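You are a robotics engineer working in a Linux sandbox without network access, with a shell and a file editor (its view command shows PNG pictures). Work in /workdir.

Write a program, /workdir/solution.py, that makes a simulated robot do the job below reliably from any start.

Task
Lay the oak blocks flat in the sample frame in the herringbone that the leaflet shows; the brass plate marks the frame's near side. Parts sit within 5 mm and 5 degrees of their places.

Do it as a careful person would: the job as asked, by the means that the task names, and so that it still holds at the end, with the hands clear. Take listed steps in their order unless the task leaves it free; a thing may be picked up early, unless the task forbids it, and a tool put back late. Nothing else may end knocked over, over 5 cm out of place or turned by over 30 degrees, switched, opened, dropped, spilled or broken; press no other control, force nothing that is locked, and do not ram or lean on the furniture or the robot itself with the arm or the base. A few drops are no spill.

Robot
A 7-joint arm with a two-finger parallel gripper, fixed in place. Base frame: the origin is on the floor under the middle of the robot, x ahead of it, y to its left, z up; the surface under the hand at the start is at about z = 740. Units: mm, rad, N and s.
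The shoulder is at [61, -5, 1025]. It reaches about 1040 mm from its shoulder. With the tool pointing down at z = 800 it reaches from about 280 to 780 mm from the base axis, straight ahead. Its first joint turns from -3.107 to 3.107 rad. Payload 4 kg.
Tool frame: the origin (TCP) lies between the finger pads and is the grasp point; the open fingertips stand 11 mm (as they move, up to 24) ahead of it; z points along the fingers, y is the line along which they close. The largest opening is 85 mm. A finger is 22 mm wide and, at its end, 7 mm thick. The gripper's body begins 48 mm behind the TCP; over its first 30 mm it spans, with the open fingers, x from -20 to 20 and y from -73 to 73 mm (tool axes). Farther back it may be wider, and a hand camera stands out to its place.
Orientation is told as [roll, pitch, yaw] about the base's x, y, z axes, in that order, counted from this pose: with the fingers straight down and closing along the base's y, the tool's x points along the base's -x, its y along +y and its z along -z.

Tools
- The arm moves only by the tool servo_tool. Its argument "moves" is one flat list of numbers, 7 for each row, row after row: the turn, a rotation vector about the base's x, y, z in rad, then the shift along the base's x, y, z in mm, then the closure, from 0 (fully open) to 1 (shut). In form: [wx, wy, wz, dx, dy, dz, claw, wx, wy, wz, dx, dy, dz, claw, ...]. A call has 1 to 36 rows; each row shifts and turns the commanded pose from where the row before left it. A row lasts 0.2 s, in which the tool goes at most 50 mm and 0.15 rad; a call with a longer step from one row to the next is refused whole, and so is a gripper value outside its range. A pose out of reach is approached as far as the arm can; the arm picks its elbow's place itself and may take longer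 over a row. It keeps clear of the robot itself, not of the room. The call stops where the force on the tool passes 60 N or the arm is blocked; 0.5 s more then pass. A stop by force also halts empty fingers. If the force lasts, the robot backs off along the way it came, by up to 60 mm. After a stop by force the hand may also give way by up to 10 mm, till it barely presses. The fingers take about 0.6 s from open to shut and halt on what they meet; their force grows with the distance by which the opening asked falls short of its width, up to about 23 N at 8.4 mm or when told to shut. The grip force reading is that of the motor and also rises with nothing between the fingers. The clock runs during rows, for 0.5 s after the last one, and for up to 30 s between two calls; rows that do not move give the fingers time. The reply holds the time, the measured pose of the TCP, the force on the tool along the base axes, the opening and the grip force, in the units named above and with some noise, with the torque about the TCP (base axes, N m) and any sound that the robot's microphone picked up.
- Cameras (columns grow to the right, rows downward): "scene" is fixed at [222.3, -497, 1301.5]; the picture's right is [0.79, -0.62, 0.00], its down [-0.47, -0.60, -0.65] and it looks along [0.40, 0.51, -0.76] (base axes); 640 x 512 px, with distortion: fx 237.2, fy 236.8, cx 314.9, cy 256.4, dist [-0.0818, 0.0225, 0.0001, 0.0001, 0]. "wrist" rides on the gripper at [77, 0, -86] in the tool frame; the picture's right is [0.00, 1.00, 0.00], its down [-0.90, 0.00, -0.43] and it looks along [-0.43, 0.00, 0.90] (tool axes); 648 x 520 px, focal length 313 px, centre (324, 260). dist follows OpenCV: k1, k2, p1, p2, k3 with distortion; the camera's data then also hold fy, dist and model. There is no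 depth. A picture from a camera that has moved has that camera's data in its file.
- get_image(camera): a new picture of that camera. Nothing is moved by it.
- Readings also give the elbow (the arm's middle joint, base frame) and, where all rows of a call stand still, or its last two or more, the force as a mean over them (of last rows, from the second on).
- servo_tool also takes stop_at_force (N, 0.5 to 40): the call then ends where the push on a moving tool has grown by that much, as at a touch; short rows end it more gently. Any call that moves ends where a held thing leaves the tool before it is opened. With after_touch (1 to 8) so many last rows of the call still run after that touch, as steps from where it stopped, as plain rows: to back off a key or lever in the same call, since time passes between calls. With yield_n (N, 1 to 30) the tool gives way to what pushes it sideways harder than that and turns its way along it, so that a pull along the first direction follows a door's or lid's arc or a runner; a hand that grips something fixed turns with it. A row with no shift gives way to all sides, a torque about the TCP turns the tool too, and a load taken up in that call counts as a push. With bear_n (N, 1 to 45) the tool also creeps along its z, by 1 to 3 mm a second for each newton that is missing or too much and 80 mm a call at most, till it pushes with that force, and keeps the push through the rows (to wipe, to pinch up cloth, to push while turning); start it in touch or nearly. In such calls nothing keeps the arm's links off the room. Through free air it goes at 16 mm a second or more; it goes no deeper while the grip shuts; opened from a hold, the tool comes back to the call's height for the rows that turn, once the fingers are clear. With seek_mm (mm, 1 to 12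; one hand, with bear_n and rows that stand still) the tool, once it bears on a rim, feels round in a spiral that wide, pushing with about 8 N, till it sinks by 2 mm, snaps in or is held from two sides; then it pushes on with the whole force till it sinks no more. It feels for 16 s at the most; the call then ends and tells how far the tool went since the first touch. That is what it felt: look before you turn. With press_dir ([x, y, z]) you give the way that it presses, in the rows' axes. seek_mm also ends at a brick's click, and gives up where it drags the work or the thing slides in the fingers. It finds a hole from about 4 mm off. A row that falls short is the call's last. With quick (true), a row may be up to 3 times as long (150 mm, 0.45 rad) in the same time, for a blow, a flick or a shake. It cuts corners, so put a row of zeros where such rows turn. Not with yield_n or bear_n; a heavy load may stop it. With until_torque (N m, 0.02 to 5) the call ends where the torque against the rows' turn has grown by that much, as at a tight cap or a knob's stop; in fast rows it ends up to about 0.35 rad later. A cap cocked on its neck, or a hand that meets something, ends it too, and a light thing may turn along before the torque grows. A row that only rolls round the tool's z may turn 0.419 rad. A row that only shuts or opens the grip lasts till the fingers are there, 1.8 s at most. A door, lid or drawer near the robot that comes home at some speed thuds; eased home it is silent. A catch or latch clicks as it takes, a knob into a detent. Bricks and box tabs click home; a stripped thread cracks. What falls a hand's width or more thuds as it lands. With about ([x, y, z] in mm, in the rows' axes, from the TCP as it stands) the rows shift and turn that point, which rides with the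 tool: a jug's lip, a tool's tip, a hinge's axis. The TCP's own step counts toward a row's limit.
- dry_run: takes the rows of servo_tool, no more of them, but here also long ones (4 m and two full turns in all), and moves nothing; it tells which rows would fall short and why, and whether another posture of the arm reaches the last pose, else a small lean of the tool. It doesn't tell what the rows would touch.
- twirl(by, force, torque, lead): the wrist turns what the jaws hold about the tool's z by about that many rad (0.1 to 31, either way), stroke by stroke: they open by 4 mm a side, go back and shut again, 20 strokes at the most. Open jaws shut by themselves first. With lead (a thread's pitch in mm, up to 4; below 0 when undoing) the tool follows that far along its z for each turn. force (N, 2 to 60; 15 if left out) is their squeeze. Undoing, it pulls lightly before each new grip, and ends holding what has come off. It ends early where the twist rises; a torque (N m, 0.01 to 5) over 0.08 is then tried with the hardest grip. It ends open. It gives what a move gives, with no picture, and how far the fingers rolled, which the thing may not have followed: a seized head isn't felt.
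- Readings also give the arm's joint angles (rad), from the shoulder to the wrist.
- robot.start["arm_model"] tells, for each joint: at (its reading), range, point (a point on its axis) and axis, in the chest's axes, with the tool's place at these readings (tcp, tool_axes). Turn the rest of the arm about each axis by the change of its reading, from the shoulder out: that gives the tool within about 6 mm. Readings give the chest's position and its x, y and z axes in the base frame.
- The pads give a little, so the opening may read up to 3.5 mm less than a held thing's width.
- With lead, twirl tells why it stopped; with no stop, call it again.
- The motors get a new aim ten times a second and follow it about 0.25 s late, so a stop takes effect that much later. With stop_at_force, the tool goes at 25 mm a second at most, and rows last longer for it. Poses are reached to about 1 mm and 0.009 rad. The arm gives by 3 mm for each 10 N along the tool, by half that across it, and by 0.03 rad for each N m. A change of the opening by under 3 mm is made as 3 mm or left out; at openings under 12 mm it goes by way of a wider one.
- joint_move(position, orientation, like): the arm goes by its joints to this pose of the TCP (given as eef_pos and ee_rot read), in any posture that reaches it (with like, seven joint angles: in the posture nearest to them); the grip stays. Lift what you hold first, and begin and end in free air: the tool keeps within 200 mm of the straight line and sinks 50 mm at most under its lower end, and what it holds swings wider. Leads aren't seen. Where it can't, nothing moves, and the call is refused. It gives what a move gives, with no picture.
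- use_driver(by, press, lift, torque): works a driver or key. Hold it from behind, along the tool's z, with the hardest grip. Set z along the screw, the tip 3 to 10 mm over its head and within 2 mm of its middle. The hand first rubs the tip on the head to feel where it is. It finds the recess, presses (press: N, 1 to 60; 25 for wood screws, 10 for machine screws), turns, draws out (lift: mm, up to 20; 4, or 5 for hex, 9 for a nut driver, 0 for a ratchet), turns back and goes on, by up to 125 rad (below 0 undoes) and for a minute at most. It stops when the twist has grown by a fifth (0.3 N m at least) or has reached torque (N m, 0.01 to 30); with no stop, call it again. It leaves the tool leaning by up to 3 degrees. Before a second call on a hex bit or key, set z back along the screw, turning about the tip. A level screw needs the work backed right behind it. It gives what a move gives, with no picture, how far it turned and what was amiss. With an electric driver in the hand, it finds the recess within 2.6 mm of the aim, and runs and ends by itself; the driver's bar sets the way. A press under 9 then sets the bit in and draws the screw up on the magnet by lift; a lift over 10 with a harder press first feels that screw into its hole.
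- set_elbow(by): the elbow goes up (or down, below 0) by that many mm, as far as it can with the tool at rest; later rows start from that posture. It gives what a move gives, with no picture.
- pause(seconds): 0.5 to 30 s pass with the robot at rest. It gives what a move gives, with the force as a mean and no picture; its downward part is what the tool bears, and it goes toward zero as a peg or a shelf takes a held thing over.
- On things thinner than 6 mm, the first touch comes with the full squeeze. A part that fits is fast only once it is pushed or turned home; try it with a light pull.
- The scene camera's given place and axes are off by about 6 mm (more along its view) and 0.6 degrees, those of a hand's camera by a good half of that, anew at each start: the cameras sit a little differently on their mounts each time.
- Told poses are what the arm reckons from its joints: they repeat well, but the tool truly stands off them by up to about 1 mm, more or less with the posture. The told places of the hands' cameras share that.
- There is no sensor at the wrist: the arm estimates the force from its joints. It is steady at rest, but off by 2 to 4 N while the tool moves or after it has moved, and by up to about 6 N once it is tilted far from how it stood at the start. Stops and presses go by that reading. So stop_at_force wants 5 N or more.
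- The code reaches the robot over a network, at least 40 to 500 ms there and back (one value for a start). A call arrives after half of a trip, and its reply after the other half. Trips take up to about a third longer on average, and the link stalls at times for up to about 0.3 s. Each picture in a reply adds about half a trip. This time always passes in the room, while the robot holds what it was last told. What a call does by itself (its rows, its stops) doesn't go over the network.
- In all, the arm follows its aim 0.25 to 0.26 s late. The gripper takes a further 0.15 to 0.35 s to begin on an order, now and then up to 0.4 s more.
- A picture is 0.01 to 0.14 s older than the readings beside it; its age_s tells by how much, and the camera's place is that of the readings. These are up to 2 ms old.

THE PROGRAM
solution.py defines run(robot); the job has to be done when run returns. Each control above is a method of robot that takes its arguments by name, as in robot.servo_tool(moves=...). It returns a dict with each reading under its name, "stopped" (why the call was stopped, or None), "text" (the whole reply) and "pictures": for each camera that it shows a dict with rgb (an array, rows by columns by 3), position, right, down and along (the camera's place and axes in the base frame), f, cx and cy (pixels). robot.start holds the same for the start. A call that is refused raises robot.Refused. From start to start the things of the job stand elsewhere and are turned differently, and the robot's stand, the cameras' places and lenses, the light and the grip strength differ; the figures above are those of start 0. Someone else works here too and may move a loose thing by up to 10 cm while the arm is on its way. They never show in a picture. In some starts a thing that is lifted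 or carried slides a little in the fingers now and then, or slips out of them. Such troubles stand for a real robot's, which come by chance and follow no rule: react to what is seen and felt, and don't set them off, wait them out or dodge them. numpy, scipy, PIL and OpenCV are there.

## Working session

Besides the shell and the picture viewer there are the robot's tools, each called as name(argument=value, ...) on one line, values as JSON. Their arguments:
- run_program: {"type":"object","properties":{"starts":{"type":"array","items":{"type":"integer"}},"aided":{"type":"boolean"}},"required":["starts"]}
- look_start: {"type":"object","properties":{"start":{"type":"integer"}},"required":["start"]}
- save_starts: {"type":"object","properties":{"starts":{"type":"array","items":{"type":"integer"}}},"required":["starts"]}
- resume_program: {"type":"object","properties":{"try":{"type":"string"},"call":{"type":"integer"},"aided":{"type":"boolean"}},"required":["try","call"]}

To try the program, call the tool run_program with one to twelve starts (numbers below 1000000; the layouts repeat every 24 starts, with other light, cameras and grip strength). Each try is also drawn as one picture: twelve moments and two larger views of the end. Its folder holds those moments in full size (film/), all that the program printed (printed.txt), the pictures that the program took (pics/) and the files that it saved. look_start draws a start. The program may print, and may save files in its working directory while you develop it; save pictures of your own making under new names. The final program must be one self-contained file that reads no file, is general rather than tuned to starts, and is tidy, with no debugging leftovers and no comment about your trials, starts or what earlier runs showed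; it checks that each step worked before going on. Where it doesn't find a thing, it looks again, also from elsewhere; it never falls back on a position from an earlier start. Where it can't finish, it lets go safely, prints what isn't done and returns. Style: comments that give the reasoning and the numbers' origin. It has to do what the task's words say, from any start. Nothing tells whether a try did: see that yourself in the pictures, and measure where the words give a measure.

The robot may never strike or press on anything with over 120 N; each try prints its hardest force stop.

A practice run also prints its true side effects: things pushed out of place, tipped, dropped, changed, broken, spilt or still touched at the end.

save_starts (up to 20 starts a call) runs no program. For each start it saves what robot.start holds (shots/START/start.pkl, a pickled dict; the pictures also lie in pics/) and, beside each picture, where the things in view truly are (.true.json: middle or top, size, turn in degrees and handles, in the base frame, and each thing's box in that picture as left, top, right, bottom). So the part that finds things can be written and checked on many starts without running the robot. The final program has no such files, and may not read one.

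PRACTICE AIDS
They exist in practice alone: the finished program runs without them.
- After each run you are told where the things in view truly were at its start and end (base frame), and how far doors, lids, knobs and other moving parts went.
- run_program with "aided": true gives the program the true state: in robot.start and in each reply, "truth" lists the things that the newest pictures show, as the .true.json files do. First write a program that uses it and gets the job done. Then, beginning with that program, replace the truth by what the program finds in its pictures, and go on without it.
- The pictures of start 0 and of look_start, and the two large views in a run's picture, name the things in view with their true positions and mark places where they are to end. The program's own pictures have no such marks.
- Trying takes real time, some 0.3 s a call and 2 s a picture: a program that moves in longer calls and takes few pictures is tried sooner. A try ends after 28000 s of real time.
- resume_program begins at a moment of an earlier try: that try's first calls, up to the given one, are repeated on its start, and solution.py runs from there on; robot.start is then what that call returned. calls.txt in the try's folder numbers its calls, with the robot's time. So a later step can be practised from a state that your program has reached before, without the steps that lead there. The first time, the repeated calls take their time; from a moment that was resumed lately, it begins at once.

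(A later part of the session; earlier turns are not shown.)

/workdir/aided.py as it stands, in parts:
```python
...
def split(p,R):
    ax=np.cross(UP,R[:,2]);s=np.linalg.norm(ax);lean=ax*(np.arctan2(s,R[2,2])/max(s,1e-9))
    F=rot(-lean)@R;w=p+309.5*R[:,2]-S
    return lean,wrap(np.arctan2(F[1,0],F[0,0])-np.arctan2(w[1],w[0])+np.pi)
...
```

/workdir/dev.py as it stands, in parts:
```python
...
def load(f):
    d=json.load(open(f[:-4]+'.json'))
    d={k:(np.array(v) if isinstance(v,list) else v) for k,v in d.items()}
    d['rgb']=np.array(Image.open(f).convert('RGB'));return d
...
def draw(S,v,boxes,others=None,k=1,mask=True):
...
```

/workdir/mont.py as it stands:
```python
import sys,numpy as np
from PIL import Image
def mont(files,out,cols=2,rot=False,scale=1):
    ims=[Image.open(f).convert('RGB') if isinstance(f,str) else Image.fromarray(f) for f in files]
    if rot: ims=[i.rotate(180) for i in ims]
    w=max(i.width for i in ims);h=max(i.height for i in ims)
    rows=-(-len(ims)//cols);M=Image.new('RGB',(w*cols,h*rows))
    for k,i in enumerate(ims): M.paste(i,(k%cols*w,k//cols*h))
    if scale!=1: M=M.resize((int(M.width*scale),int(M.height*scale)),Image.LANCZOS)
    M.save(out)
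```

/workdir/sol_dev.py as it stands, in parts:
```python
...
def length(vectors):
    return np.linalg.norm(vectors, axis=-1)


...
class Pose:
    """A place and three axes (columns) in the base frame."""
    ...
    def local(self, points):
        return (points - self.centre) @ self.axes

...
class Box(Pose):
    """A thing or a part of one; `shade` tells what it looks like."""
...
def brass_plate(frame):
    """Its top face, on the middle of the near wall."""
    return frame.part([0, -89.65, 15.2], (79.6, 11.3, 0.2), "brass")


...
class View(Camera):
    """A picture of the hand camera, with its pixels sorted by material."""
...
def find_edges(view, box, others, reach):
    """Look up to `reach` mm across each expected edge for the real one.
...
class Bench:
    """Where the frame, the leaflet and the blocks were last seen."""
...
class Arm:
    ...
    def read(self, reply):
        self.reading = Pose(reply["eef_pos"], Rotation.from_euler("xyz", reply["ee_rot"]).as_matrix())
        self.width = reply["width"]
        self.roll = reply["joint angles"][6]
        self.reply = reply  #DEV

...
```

```bash
cd /workdir; awk '/^setup/{p=1} p' runs/012_start2/log.txt | head -75 | cut -c1-190; grep -B3 ^setup runs/012_start2/log.txt | cut -c1-190
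```

```text
setup 740.0567002690318 [ 1.73  3.58 -3.72] [422.56  -9.1  754.56] 17.166936128999684 [871.04  70.31 871.6 ] Counter()
      mv 48.5 3 [422.53  -9.48 797.06] err [-0.51  0.01 -0.  ] [-0.01 -1.06 -0.04] F [0.4, -0.8, -0.9] w 0.0 q7 1.504 
      mv 50.0 2 [422.53  -9.28 822.36] err [0.   0.21 0.3 ] [-0.09 -4.06 -6.04] F [0.9, -1.0, -0.8] w 70.3 q7 1.504 
take short smoked block [ 543.24 -254.6   750.06] cost 2 tilt 0.0
      mv 54.2 16 [ 542.31 -255.02  815.56] err [-0.93 -0.42 -0.6 ] [2.71 2.1  2.38] F [0.9, 0.5, 0.4] w 64.5 q7 0.682 
      look 9 cpu 13
   measure short smoked block [ 542.69 -254.49  750.06] -2.6 0.0 [0.95 0.   0.97]
      mv 55.9 3 [ 542.16 -254.27  798.07] err [-0.53  0.22 -0.09] [ 0.44  0.42 -2.78] F [0.6, 0.2, 0.3] w 55.2 q7 0.681 
      mv 58.3 9 [ 543.17 -254.27  776.47] err [0.48 0.21 0.31] [ 0.35 -1.58  7.22] F [-0.2, -0.2, 0.2] w 55.2 q7 0.695 
      mv 60.1 1 [ 543.27 -254.57  776.77] err [ 0.1 -0.3  0.3] [ 0. -0. -2.] F [-0.3, 0.1, 0.1] w 39.3 q7 0.695 
      look 10 cpu 13
   measure short smoked block [ 542.52 -254.01  750.06] -2.6 0.0 [0.9  0.   0.97]
   grip [  1.    -0.52 -26.53] 0.4 -0.1
lay Slot(step=2, shade='smoked', column=0, row=2, columns=1, rows=2, pack=(-1, 1))
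      mv 62.1 21 [ 503.26 -236.46  823.49] err [ 187.59 -237.13   -0.09] [  -16.71   -11.6  -1672.92] F [1.1, -0.1, 0.2] w 23.5 q7 0.885 stopped in row 5: the held thing left the tool; the c
   forget short smoked block [ 502.14 -236.31  796.97]
      mv 63.4 1 [ 503.35 -236.86  823.19] err [ 0.1 -0.4 -0.3] [ 0.98  0.2  -2.  ] F [1.0, 0.4, 0.7] w 30.0 q7 0.885 
      mv 64.7 3 [ 503.05 -236.76  838.69] err [-0.32  0.02  0.5 ] [ 0.45 -1.98 -0.02] F [1.4, -1.2, -1.7] w 30.0 q7 0.876 
      mv 66.3 2 [ 503.95 -236.36  863.19] err [ 0.91  0.28 -0.5 ] [-0.33  1.94 -0.02] F [1.8, 0.5, -1.2] w 69.9 q7 0.862 
MISHAP a short smoked block has slipped out of the fingers
search Counter({('smoked', (79.0, 39.0, 20.0)): 1}) [array([ 502.14, -236.31,  760.06])]
      mv 69.9 12 [ 499.81 -255.34  890.59] err [0.89 0.71 0.53] [-4.87 -1.84  1.63] F [0.3, -0.5, -0.8] w 84.8 q7 1.911 
      look 11 cpu 14
      mv 74.5 17 [ 482.78 -225.53  890.27] err [-1.72  1.35  0.21] [ 0.2  -4.36  1.56] F [0.7, 0.0, -1.1] w 84.8 q7 0.26 
      look 12 cpu 14
      mv 79.2 17 [ 516.55 -220.3   890.2 ] err [-0.21  2.37  0.14] [-2.35 -1.51 -2.05] F [0.8, -0.6, -1.3] w 84.8 q7 -1.4 
      look 13 cpu 14
  lead smoked [ 542.7  -253.    760.06] 3 [12753.95]
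   measure short smoked block [ 539.92 -252.77  750.06] -3.1 0.0 [0.96 0.   0.85]
take short smoked block [ 539.92 -252.77  750.06] cost 2 tilt 0.0
      mv 87.9 20 [ 540.25 -251.49  816.08] err [ 0.33  1.27 -0.08] [-1.93  2.13  1.56] F [-0.5, 0.0, -0.9] w 64.0 q7 0.637 
      look 14 cpu 17
   measure short smoked block [ 539.38 -252.78  750.06] -3.4 0.0 [0.95 0.   0.97]
      mv 89.5 3 [ 539.54 -252.94  798.51] err [ 0.15 -0.16  0.36] [-1.32  0.49  4.66] F [0.3, 0.0, 0.4] w 54.8 q7 0.642 
      mv 92.0 9 [ 538.92 -253.34  776.41] err [-0.46 -0.56  0.26] [-1.32  0.5  -4.34] F [0.3, 0.4, -0.2] w 54.8 q7 0.644 
      mv 93.8 1 [ 538.82 -253.34  776.71] err [-0.1  -0.    0.29] [ 4.67 -5.31  0.01] F [-0.6, -0.6, -1.0] w 39.3 q7 0.651 
      look 15 cpu 18
   measure short smoked block [ 539.12 -252.69  750.06] -3.7 0.0 [0.9 0.  1. ]
   grip [ -0.04  -0.55 -26.4 ] 0.3 -0.0
lay Slot(step=2, shade='smoked', column=0, row=2, columns=1, rows=2, pack=(-1, 1))
      mv 99.3 21 [318.39   2.67 822.55] err [ 2.43  3.04 -0.9 ] [ 3.82 -2.8   0.92] F [-0.6, -0.6, -1.5] w 39.3 q7 1.669 
      look 16 cpu 18
   frame [ 0.36 -0.62  0.  ] 0.07 0.97
   held [ -0.15  -0.48 -26.43] 0.0 -0.2 0.93
   seat [ -1. -10.] [10.  1.] final [-0.6  0.6] entry [0. 0.]
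      mv 100.9 3 [316.43  -2.   817.41] err [-0.   -0.67 -0.07] [-5.6  -2.99 -2.82] F [0.8, 0.0, -0.5] w 39.3 q7 1.658 
      mv 102.4 4 [316.74  -1.2  808.2 ] err [ 0.03  0.13 -0.28] [1.98 4.15 4.4 ] F [0.3, -0.7, -0.9] w 39.3 q7 1.667 
      mv 103.5 2 [316.33  -0.6  808.3 ] err [0.38 0.33 0.82] [ 2.04  4.14 -3.6 ] F [1.0, -0.9, -1.2] w 39.3 q7 1.658 
      mv 105.5 6 [316.73  -1.4  795.3 ] err [ 0.42 -0.47  0.53] [-5.25 -8.86 -3.5 ] F [1.7, 0.9, 0.6] w 39.3 q7 1.628 stopped in row 6: the force on the tool changed by as much as was asked;
      mv 107.1 1 [316.73  -1.4  795.3 ] err [0. 0. 0.] [0. 0. 0.] F [1.1, 0.5, 0.5] w 45.1 q7 1.628 
      mv 108.4 3 [317.63  -1.3  810.5 ] err [0.37 0.12 0.21] [ 0.03 -0.06 -0.01] F [-0.3, 0.2, -1.4] w 45.1 q7 1.649 
      mv 109.6 2 [318.03  -1.6  835.2 ] err [-0.48 -0.26 -0.29] [-0.56  1.85  0.02] F [-0.5, 0.3, 0.3] w 70.3 q7 1.691 
      look 17 cpu 18
   measure short smoked block [315.13  -1.1  768.06] 107.0 0.0 [0.97 0.   0.99]
   laid [-0.39  0.18 -0.  ] -0.2
take square smoked block [683.77 -43.35 750.06] cost 2 tilt 0.0
      mv 114.5 15 [683.17 -43.76 816.57] err [-0.6  -0.41  0.42] [-1.39 -1.35 -1.93] F [-0.5, 0.2, -0.5] w 64.5 q7 0.508 
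      look 18 cpu 18
   measure square smoked block [683.51 -43.82 750.06] 109.5 0.0 [0.81 0.   0.97]
      mv 116.1 3 [683.29 -43.62 798.1 ] err [-0.22  0.2  -0.05] [ 1.17 -3.14  0.32] F [-0.5, -0.7, 0.7] w 55.2 q7 0.51 
      mv 118.6 9 [683.29 -43.52 776.3 ] err [-0.22  0.3   0.15] [ 1.17 -3.14  0.32] F [-0.2, 0.7, 0.3] w 55.2 q7 0.511 
      mv 120.6 1 [683.29 -43.52 776.4 ] err [0.  0.  0.1] [-0. -0. -0.] F [-0.3, 0.7, 0.3] w 39.3 q7 0.511 
      look 19 cpu 19
   measure square smoked block [683.3  -43.43 750.06] 109.6 0.0 [0.47 0.   1.  ]
   forget square smoked block [683.51 -43.82 750.06]
      mv 122.3 1 [683.31 -43.97 775.99] err [0. 0. 0.] [-0.  0.  0.] F [-0.1, 0.7, 0.3] w 45.1 q7 0.511 
      mv 123.7 3 [683.71 -44.07 791.29] err [ 0.42 -0.1   0.3 ] [-0.03  0.   -0.01] F [0.5, 0.4, -1.2] w 45.1 q7 0.51 
      mv 124.7 2 [683.91 -43.87 816.19] err [ 0.24  0.21 -0.1 ] [-0.03  0.   -0.01] F [1.3, 0.1, -0.6] w 70.3 q7 0.504 
MISHAP a square smoked block is not in the fingers as meant
search Counter({('smoked', (39.0, 39.0, 20.0)): 1}) [array([683.51, -43.82, 760.06])]
      mv 128.5 14 [688.88 -61.81 889.69] err [ 0.25  1.34 -0.37] [-7.22 -2.24  0.18] F [-0.5, -0.5, -0.4] w 85.3 q7 1.848 
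      look 20 cpu 19
      mv 133.2 17 [661.49 -43.04 889.73] err [-2.07 -0.62 -0.33] [-1.79 -3.92  2.09] F [1.1, 0.1, -1.2] w 85.3 q7 0.133 
      look 21 cpu 19
      mv 137.8 17 [690.2  -23.7  890.43] err [-1.09  1.69  0.37] [ 4.98 -2.61 -0.58] F [0.1, -0.7, -0.5] w 85.3 q7 -1.641 
   measure long smoked block [ 565.22 -432.73  750.  ] -125.7 0.0 [0.83 0.   1.  ]
      mv 43.0 6 [422.33  -8.78 796.96] err [-0.27  0.39 -0.04] [0.79 0.59 3.9 ] F [1.2, -0.2, 0.8] w 0.0 q7 1.508 
      mv 46.3 21 [423.03  -9.48 782.06] err [ 0.43 -0.31 15.06] [0.79 0.59 3.9 ] F [0.9, -0.6, 1.2] w 0.0 q7 1.503 stopped in row 13: the force on the tool changed by as much as was asked; t
setup 740.0567002690318 [ 1.73  3.58 -3.72] [422.56  -9.1  754.56] 17.166936128999684 [871.04  70.31 871.6 ] Counter()
```

```bash
cd /workdir && grep -v -E "^      (mv|look)" runs/012_start2/log.txt | awk '/^setup/{p=1} p' | sed -n 26,135p | cut -c1-125; grep -c slipped runs/012_start2/log.txt;  grep -c "  grip" runs/012_start2/log.txt; grep -B3 "left the tool" runs/012_start2/log.txt | grep -E "grip|left" | cut -c1-60,110-190 | head -40
```

```text
MISHAP a square smoked block is not in the fingers as meant
search Counter({('smoked', (39.0, 39.0, 20.0)): 1}) [array([683.51, -43.82, 760.06])]
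  lead smoked [683.74 -41.45 760.06] 3 [7066.73]
   measure square smoked block [683.69 -42.99 750.06] 109.7 0.0 [0.93 0.   0.89]
take square smoked block [683.69 -42.99 750.06] cost 6 tilt 0.0
   measure square smoked block [683.39 -42.91 750.06] 109.4 0.0 [0.92 0.   1.  ]
   measure square smoked block [683.74 -42.19 750.06] 109.6 0.0 [0.6 0.  1. ]
   forget square smoked block [683.39 -42.91 750.06]
MISHAP a square smoked block is not in the fingers as meant
search Counter({('smoked', (39.0, 39.0, 20.0)): 1}) [array([683.39, -42.91, 760.06])]
  lead smoked [683.63 -43.87 760.06] 3 [7072.66]
   measure square smoked block [683.96 -42.67 750.06] 109.5 0.0 [0.93 0.   0.86]
take square smoked block [683.96 -42.67 750.06] cost 10 tilt 0.0
   measure square smoked block [684.13 -42.51 750.06] 109.2 0.0 [0.9  0.   0.99]
   measure square smoked block [683.84 -42.34 750.06] 109.3 0.0 [0.85 0.   0.96]
   grip [ -0.07  -0.47 -26.01] 0.0 0.3
lay Slot(step=2, shade='smoked', column=1, row=3, columns=1, rows=1, pack=(-1, 1))
   frame [-0.1  -0.33  0.  ] -0.11 0.99
   held [ -0.05  -0.43 -26.14] 0.0 0.2 0.89
   seat [ -1.25 -10.  ] [10.  1.] final [-0.85  0.6 ] entry [1.65 0.  ]
   measure square smoked block [346.71  30.33 768.06] 106.8 0.0 [0.95 0.   0.98]
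   laid [-0.84  1.02 -0.  ] -0.3
take long pale block [440.8  186.99 750.06] cost 2 tilt 0.0
   measure long pale block [440.54 186.28 750.06] -172.7 0.0 [0.99 0.   0.99]
   measure long pale block [440.5  187.49 750.06] -172.8 0.0 [0.98 0.   0.99]
   grip [  0.18  -0.66 -26.49] 0.0 0.1
lay Slot(step=2, shade='pale', column=2, row=3, columns=3, rows=1, pack=(-1, 1))
   frame [-1.44 -0.41  0.  ] 0.36 0.77
   held [  0.11  -0.6  -25.17] 0.0 0.0 1.0
   seat [ -1.74 -10.  ] [10.  1.] final [-1.34  0.6 ] entry [1.16 0.  ]
   measure long pale block [421.88  53.24 768.06] -162.5 0.0 [1.   0.   0.99]
   laid [-0.38  0.6  -0.  ] 0.0
take long smoked block [534.08 258.02 750.06] cost 3 tilt 0.0
   measure long smoked block [533.74 257.46 750.06] 179.1 0.0 [0.98 0.   0.99]
   measure long smoked block [533.4  256.83 750.06] 179.1 0.0 [0.95 0.   1.  ]
   grip [  0.04  -0.41 -25.31] 0.0 -0.1
lay Slot(step=2, shade='smoked', column=5, row=1, columns=1, rows=3, pack=(1, 1))
   frame [0.82 1.18 0.  ] -0.28 1.0
   held [ -0.09  -0.6  -24.51] 0.5 -0.1 1.0
   seat [ -1.38 -10.  ] [1. 1.] final [0.6 0.6] entry [3.1 0. ]
MISHAP the block has met something on its way in
lay Slot(step=2, shade='smoked', column=5, row=1, columns=1, rows=3, pack=(1, 1))
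   frame [-0.11  0.09  0.  ] -0.04 0.99
   held [ -0.14  -0.62 -24.43] 0.0 -0.1 1.0
   seat [ -1.38 -10.  ] [1. 1.] final [0.2 0.2] entry [2.7 0. ]
   measure long smoked block [511.92  39.78 768.06] 107.4 0.0 [0.99 0.   1.  ]
   laid [ 0.28  0.25 -0.  ] 0.2
take long smoked block [ 564.79 -433.07  750.06] cost 8 tilt 0.0
   measure long smoked block [ 564.66 -432.45  750.06] -125.6 0.0 [0.98 0.   0.97]
   measure long smoked block [ 564.85 -432.18  750.06] -125.7 0.0 [0.81 0.   0.98]
   grip [ -0.59  -0.5  -26.03] 0.0 -0.1
lay Slot(step=3, shade='smoked', column=4, row=0, columns=1, rows=3, pack=(1, 0))
   forget long smoked block [485.73  -9.19 796.45]
MISHAP a long smoked block has slipped out of the fingers
search Counter({('smoked', (119.0, 39.0, 20.0)): 1}) [array([485.73,  -9.19, 760.06])]
   measure long smoked block [512.47  40.27 768.06] 107.2 0.0 [0.99 0.21 0.91]
   forget long smoked block [511.92  39.78 768.06]
  lead smoked [500.44  22.54 760.06] 3 [19497.68]
   measure long smoked block [512.47  40.27 768.06] 107.2 0.0 [0.99 0.21 0.91]
  lead smoked [501.17   6.87 760.06] 3 [19461.3]
   measure long smoked block [512.88  40.46 767.91] 107.2 4.1 [0.99 0.2  0.86]
search Counter({('smoked', (119.0, 39.0, 20.0)): 2}) [array([511.92,  39.78, 760.06])]
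  lead smoked [498.62   5.37 760.06] 3 [18615.16]
   measure long smoked block [484.06 -10.72 768.06] -72.9 0.0 [0.98 0.23 0.85]
search Counter({('smoked', (119.0, 39.0, 20.0)): 2}) []
  lead smoked [499.59  16.84 760.06] 3 [18604.12]
   measure long smoked block [484.29 -10.7  768.06] 107.4 0.0 [0.99 0.23 0.94]
  lead smoked [ 214.46 -176.75  760.06] 3 [11417.29]
   measure long smoked block [ 187.86 -188.12  756.53] 90.6 30.8 [0.96 0.37 0.41]
  lead smoked [ 157.21 -151.43  760.06] 3 [12669.22]
   measure long smoked block [ 187.75 -186.59  760.43] 91.1 58.0 [0.95 0.48 0.4 ]
  lead smoked [118.04 252.58 760.06] 2 [2620.15]
   measure long smoked block [103.06 219.45 765.13] 1.3 76.5 [0.57 0.31 0.49]
  lead smoked [ 57.56 221.67 760.06] 2 [263.]
   measure long smoked block [ 77.68 198.34 796.14] 150.4 62.2 [0.24 0.14 0.27]
  lead smoked [ 405.23 -612.56  760.06] 2 [9824.8]
   measure long smoked block [ 409.12 -603.61  764.38] 2.3 35.6 [0.9  0.03 0.65]
  lead smoked [ 269.49 -641.24  760.06] 1 [3557.41]
   measure long smoked block [ 270.84 -656.14  755.18] -105.5 4.7 [0.98 0.26 0.39]
  lead smoked [ 211.66 -804.13  760.06] 1 [2140.12]
   measure long smoked block [ 257.98 -707.4   750.06] 73.8 0.0 [0.8  0.38 0.41]
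  lead smoked [ 451.24 -917.78  760.06] 1 [1780.09]
   measure long smoked block [ 481.16 -953.32  768.04] -71.3 39.2 [0.67 0.39 0.19]
  lead smoked [ 281.46 -970.91  760.06] 1 [-64.32]
   measure long smoked block [ 216.89 -876.34  750.06] 118.7 0.0 [0.64 0.2  0.  ]
search Counter({('smoked', (119.0, 39.0, 20.0)): 1}) []
  lead smoked [487.87 -16.56 760.06] 3 [18719.1]
   measure long smoked block [484.24 -10.68 768.06] -72.6 0.0 [0.99 0.24 0.92]
  lead smoked [511.05  50.67 760.06] 3 [18669.73]
   measure long smoked block [484.24 -10.68 768.06] -72.6 0.0 [0.99 0.24 0.92]
  lead smoked [505.51  23.   760.06] 3 [18701.16]
   measure long smoked block [484.24 -10.68 768.06] -72.6 0.0 [0.99 0.24 0.92]
  lead smoked [502.4    3.05 760.06] 3 [18739.06]
   measure long smoked block [484.24 -10.68 768.06] -72.6 0.0 [0.99 0.24 0.92]
  lead smoked [ 214.59 -177.21  760.06] 3 [12822.57]
   measure long smoked block [ 197.92 -178.27  764.89] 96.4 44.1 [1.   0.28 0.56]
  lead smoked [201.47 277.75 760.06] 2 [614.12]
   measure long smoked block [189.56 212.66 789.94] 155.8 47.7 [0.37 0.   0.53]
  lead smoked [167.38 218.4  760.06] 2 [-34.85]
   measure long smoked block [175.8  192.23 795.02] 144.2 55.8 [0.17 0.39 0.34]
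search Counter({('smoked', (119.0, 39.0, 20.0)): 1}) []
  lead smoked [487.84 -16.48 760.06] 3 [18663.36]
   measure long smoked block [484.14 -10.55 768.06] 107.4 0.0 [0.99 0.24 0.93]
  lead smoked [511.06  50.97 760.06] 3 [18687.19]
   measure long smoked block [484.14 -10.55 768.06] 107.4 0.0 [0.99 0.24 0.93]
  lead smoked [505.49  23.68 760.06] 3 [18677.66]
   measure long smoked block [484.14 -10.55 768.06] -72.6 0.0 [0.99 0.24 0.93]
  lead smoked [502.59   3.23 760.06] 3 [18697.89]
   measure long smoked block [484.14 -10.55 768.06] 107.4 0.0 [0.99 0.24 0.93]
  lead smoked [ 214.13 -177.7   760.06] 3 [10492.67]
13
23
   grip [  1.    -0.52 -26.53] 0.4 -0.1
      mv 62.1 21 [ 503.26 -236.46  823.49] err [ 187.59 -237 -0.1, 0.2] w 23.5 q7 0.885 stopped in row 5: the held thing left the tool; the c
   grip [ -0.59  -0.5  -26.03] 0.0 -0.1
      mv 269.1 19 [486.24  -9.54 822.49] err [ 0.4   1.38 -0.8 q7 1.752 stopped in row 19: the held thing left the tool; the commanded pose i
   grip [ -0.21  -0.85 -26.23] 0.0 0.2
      mv 732.0 9 [389.18  69.63 826.85] err [-7.39 66.51  3. q7 -0.733 stopped in row 6: the held thing left the tool; the commanded pose is 
   grip [  0.24  -0.55 -26.41] 0.0 -0.4
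      mv 892.0 24 [ 504.25 -237.35  826.17] err [ 157.44 -26, -0.1, -1.0] w 0.0 q7 -0.483 stopped in row 10: the held thing left the tool; th
   grip [  0.5   -0.48 -25.25] 0.6 0.5
      mv 1019.4 11 [359.53 141.32 824.71] err [ 11.41 111.31] w 27.3 q7 1.354 stopped in row 5: the held thing left the tool; the commanded p
      mv 1135.0 31 [432.82  -0.73 869.24] err [-7.15 27.5   0.6] w 0.0 q7 -0.949 stopped in row 9: the held thing left the tool; the commande
      mv 1251.9 15 [ 563.59  160.95 1036.02] err [134.11 151.5] w 13.2 q7 -1.648 stopped in row 4: the held thing left the tool; the commande
      mv 1334.2 15 [371.05  13.9  837.1 ] err [ 23.49 -16.24] w 0.0 q7 0.424 stopped in row 10: the held thing left the tool; the commanded p
      mv 1465.5 6 [ 600.75    1.04 1079.95] err [ 0.75  1.048.9 q7 -1.778 stopped in row 5: the held thing left the tool; the commanded pose 
   grip [  0.82  -0.71 -26.59] 0.4 -0.5
      mv 1543.6 17 [346.14  31.42 823.44] err [-0.93  1.83 -0 q7 -1.89 stopped in row 17: the held thing left the tool; the commanded pose is
      mv 1621.0 3 [373.25  35.57 811.87] err [-1.03 -0.77 -10 q7 -0.243 stopped in row 3: the held thing left the tool; the commanded pose is
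   grip [  0.47  -0.85 -25.32] 0.2 0.6
      mv 1700.8 17 [384.97 287.06 825.28] err [ 70.11 288.04] w 0.0 q7 -2.32 stopped in row 4: the held thing left the tool; the commanded po
      mv 1849.6 12 [324.97  97.77 824.44] err [ -34.6  -101.-0.9] w 27.3 q7 -1.459 stopped in row 5: the held thing left the tool; the comman
   grip [ -0.46  -0.64 -26.26] 0.0 -0.1
      mv 1937.0 22 [395.98 175.66 824.32] err [ 50.18 141.931.2] w 0.0 q7 0.773 stopped in row 10: the held thing left the tool; the commande
```

```bash
cd /workdir && cat >> dev.py <<'EOF'
import os
def build():
    os.system('cat parts/p1.py parts/p2.py parts/p3.py parts/p3b.py parts/p4.py parts/p5.py parts/p6.py > sol_dev.py')
    import sol_dev;sol_dev.LOG=print;return sol_dev
class Run:
    def __init__(s,S,name):
        s.dir=sorted(glob.glob(f'runs/{name}*'))[-1];s.S=S
        s.D=pickle.load(open(s.dir+'/data.pkl','rb'));s.F=sorted(glob.glob(s.dir+'/pics/*_wrist.png'),key=lambda f:int(os.path.basename(f).split('_')[0]))[2:]
    def bench(s,i):
        S=s.S;d=s.D[i];W=S.Bench();B=lambda p:p and S.Box(*p)
        W.frame=B(d['frame']);W.leaflet=B(d['leaflet']);W.blocks=[B(p) for p in d['blocks']];W.outline=d['outline']
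        W.rig.mount=S.Pose(*d['mount'][:2]);W.rig.gains=d['gains'];W.rig.bench=d['bench'];return W
    def view(s,i,W):
        d=s.D[i];p=dict(d['pic']);p['rgb']=np.array(Image.open(s.F[i]).convert('RGB'))
        return s.S.View(W.rig,p,s.S.Pose(*d['hand'][:2]),d['width'])
    def show(s,idx,after=0,out='pics/a.png',cols=2,scale=1):
        ims=[]
        for i in idx:
            W=s.bench(min(i+after,len(s.D)-1));ims.append(draw(s.S,s.view(i,W),W.blocks+[W.frame,s.S.brass_plate(W.frame)],W.blocks,mask=False)[:440])
        mont(ims,out,cols,scale=scale)
EOF
cat > t.py <<'EOF'
from dev import *
import re
S=build();R=Run(S,'012');print(len(R.D),len(R.F))
L=open(R.dir+'/log.txt').read().split('\n')
n=0
for a,b,c in zip(L,L[1:],L[2:]):
    if b.startswith('      look') and a.startswith('      mv'):
        i=int(b.split()[1]);v=[np.fromstring(x,sep=' ') for x in re.findall(r'\[([^\],]*)\]',a)]
        if (S.length(v[1])>2 and n<10) or (c.startswith('   frame') and i<45): n+=1;print(i,v[1],R.D[i]['hand'][0]-v[0],R.D[i]['pic'].get('age_s'),c[:60])
EOF
python t.py; grep -B9 -A8 "met something" runs/012_start2/log.txt | head -20 | cut -c1-190
```

```text
295 295
3 [-1.13  1.78 -0.33] [-0.35 -1.66 -0.35] 0.036       mv 14.8 3 [ 539.82   80.86 1079.75] err [-0.18  0.86 -
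8 [ 1.64  2.32 -0.4 ] [-0.56 -0.71  0.26] 0.037   lead pale [ 448.58 -195.09  760.  ] 3 [7992.34 7851.56 599
12 [-1.72  1.35  0.21] [ 0.58 -0.89  0.03] 0.051       mv 79.2 17 [ 516.55 -220.3   890.2 ] err [-0.21  2.37 
13 [-0.21  2.37  0.14] [ 0.5  -1.33 -0.02] 0.026   lead smoked [ 542.7  -253.    760.06] 3 [12753.95]
16 [ 2.43  3.04 -0.9 ] [-0.86 -1.17  0.16] 0.032    frame [ 0.36 -0.62  0.  ] 0.07 0.97
21 [-2.07 -0.62 -0.33] [ 0.73 -1.06  0.4 ] 0.051       mv 137.8 17 [690.2  -23.7  890.43] err [-1.09  1.69  0
22 [-1.09  1.69  0.37] [ 1.03 -0.83 -0.4 ] 0.033   lead smoked [683.74 -41.45 760.06] 3 [7066.73]
27 [ 1.31  2.08 -0.01] [-0.75 -0.45  0.11] 0.046   lead smoked [683.63 -43.87 760.06] 3 [7072.66]
30 [-0.41 -0.14  0.  ] [ 0.29 -0.02 -0.1 ] 0.024    frame [-0.1  -0.33  0.  ] -0.11 0.99
34 [ 0.21  0.14 -0.1 ] [-0.04  0.21  0.24] 0.027    frame [-1.44 -0.41  0.  ] 0.36 0.77
38 [-1.58  1.39  0.5 ] [ 1.   -0.53  0.14] 0.044    frame [0.82 1.18 0.  ] -0.28 1.0
39 [-0.41  0.55  0.52] [-0.27  0.07 -0.2 ] 0.036    frame [-0.11  0.09  0.  ] -0.04 0.99
      look 38 cpu 28
   frame [0.82 1.18 0.  ] -0.28 1.0
   held [ -0.09  -0.6  -24.51] 0.5 -0.1 1.0
   seat [ -1.38 -10.  ] [1. 1.] final [0.6 0.6] entry [3.1 0. ]
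      mv 233.5 4 [514.75  39.88 814.9 ] err [ 0.43 -0.16 -0.67] [-3.96  0.26 -3.95] F [0.0, -1.4, 0.4] w 39.3 q7 -0.859 
      mv 235.0 4 [514.25  40.97 806.78] err [-0.07  0.94  0.22] [ 7.44  0.64 -3.98] F [0.8, -0.9, 0.0] w 39.3 q7 -0.838 
      mv 236.1 2 [511.85  39.57 805.2 ] err [ 0.1  -0.3  -0.37] [-3.96  0.25  1.05] F [0.3, -0.4, -1.5] w 39.3 q7 -0.841 
      mv 237.7 6 [512.05  39.97 800.8 ] err [0.3  0.1  7.93] [-3.96  0.26 -0.95] F [-0.4, 0.0, -0.9] w 39.3 q7 -0.84 stopped in row 4: the force on the tool changed by as much as was asked; 
      mv 239.6 6 [511.86  39.27 821.89] err [ 0.1  -0.6   0.32] [4.93 1.98 6.04] F [0.9, -0.1, -2.3] w 39.3 q7 -0.85 
MISHAP the block has met something on its way in
lay Slot(step=2, shade='smoked', column=5, row=1, columns=1, rows=3, pack=(1, 1))
      mv 241.4 4 [510.95  39.67 822.09] err [-0.41  0.55  0.52] [-0.57 -3.93 -2.99] F [1.8, -0.3, -2.0] w 39.3 q7 -0.862 
      look 39 cpu 28
   frame [-0.11  0.09  0.  ] -0.04 0.99
   held [ -0.14  -0.62 -24.43] 0.0 -0.1 1.0
   seat [ -1.38 -10.  ] [1. 1.] final [0.2 0.2] entry [2.7 0. ]
      mv 243.0 3 [514.08  39.53 815.79] err [ 0.24 -0.41  0.3 ] [1.66 1.05 5.85] F [0.4, -1.0, -0.5] w 39.3 q7 -0.845 
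      mv 244.7 5 [513.08  40.44 805.99] err [-0.77  0.5  -0.51] [ 1.96  0.08 -3.16] F [0.7, -0.6, -0.5] w 39.3 q7 -0.841 
--
lay Slot(step=3, shade='pale', column=1, row=2, columns=3, rows=1, pack=(0, 1))
```

```bash
cd /workdir && cat > t.py <<'EOF'
from dev import *
S=build();R=Run(S,'012')
R.show([16,30,34,38],after=1)
for i in (16,17,30,31,34,35,38,39,40):
    W=R.bench(i);v=R.view(i,W);f=R.bench(10).frame
    e=S.find_edges(v,f,W.blocks,3);l=f.local(e.points);mm=e.misses/S.length(e.slopes)
    out=[]
    for k in(0,1):
        for s in(-1,1):
            for z in (-1,1):
                m=(l[:,k]*s>f.half[k]-.1)&(l[:,2]*z>14.4)&(e.weights>0)
                if m.sum()>3: out.append(f"{'xy'[k]}{s:+d}z{z:+d} n{m.sum()} {np.percentile(mm[m],[20,50,80])}")
    print(i,round(np.degrees(S.Pose(*R.D[i]['hand'][:2]).yaw-f.yaw)),*out)
EOF
python t.py
```

```text
16 -90 x-1z+1 n14 [-0.12 -0.08 -0.03] y+1z-1 n51 [-0.9  -0.73 -0.58]
17 -90 x-1z+1 n44 [0.01 0.05 0.11] y+1z-1 n53 [-0.5  -0.38 -0.22]
30 -90 x-1z+1 n16 [-0.06 -0.01  0.02] y+1z-1 n62 [-1.24 -1.04 -0.85]
31 -90 x-1z+1 n15 [-0.05  0.02  0.07] x+1z+1 n13 [0.19 0.21 0.26] y+1z-1 n66 [-1.06 -0.9  -0.42]
34 -180 y-1z+1 n17 [1.88 1.91 1.93] y+1z+1 n29 [-0.33 -0.28 -0.25]
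35 -180 y-1z+1 n23 [0.56 1.95 1.99] y+1z+1 n58 [-0.36 -0.31 -0.28]
38 90 x+1z+1 n28 [-0.37 -0.34 -0.3 ]
39 90 x+1z+1 n28 [-0.48 -0.44 -0.4 ]
40 90 x+1z+1 n47 [-0.52 -0.46 -0.42] y+1z+1 n21 [0.25 0.26 0.27]
```

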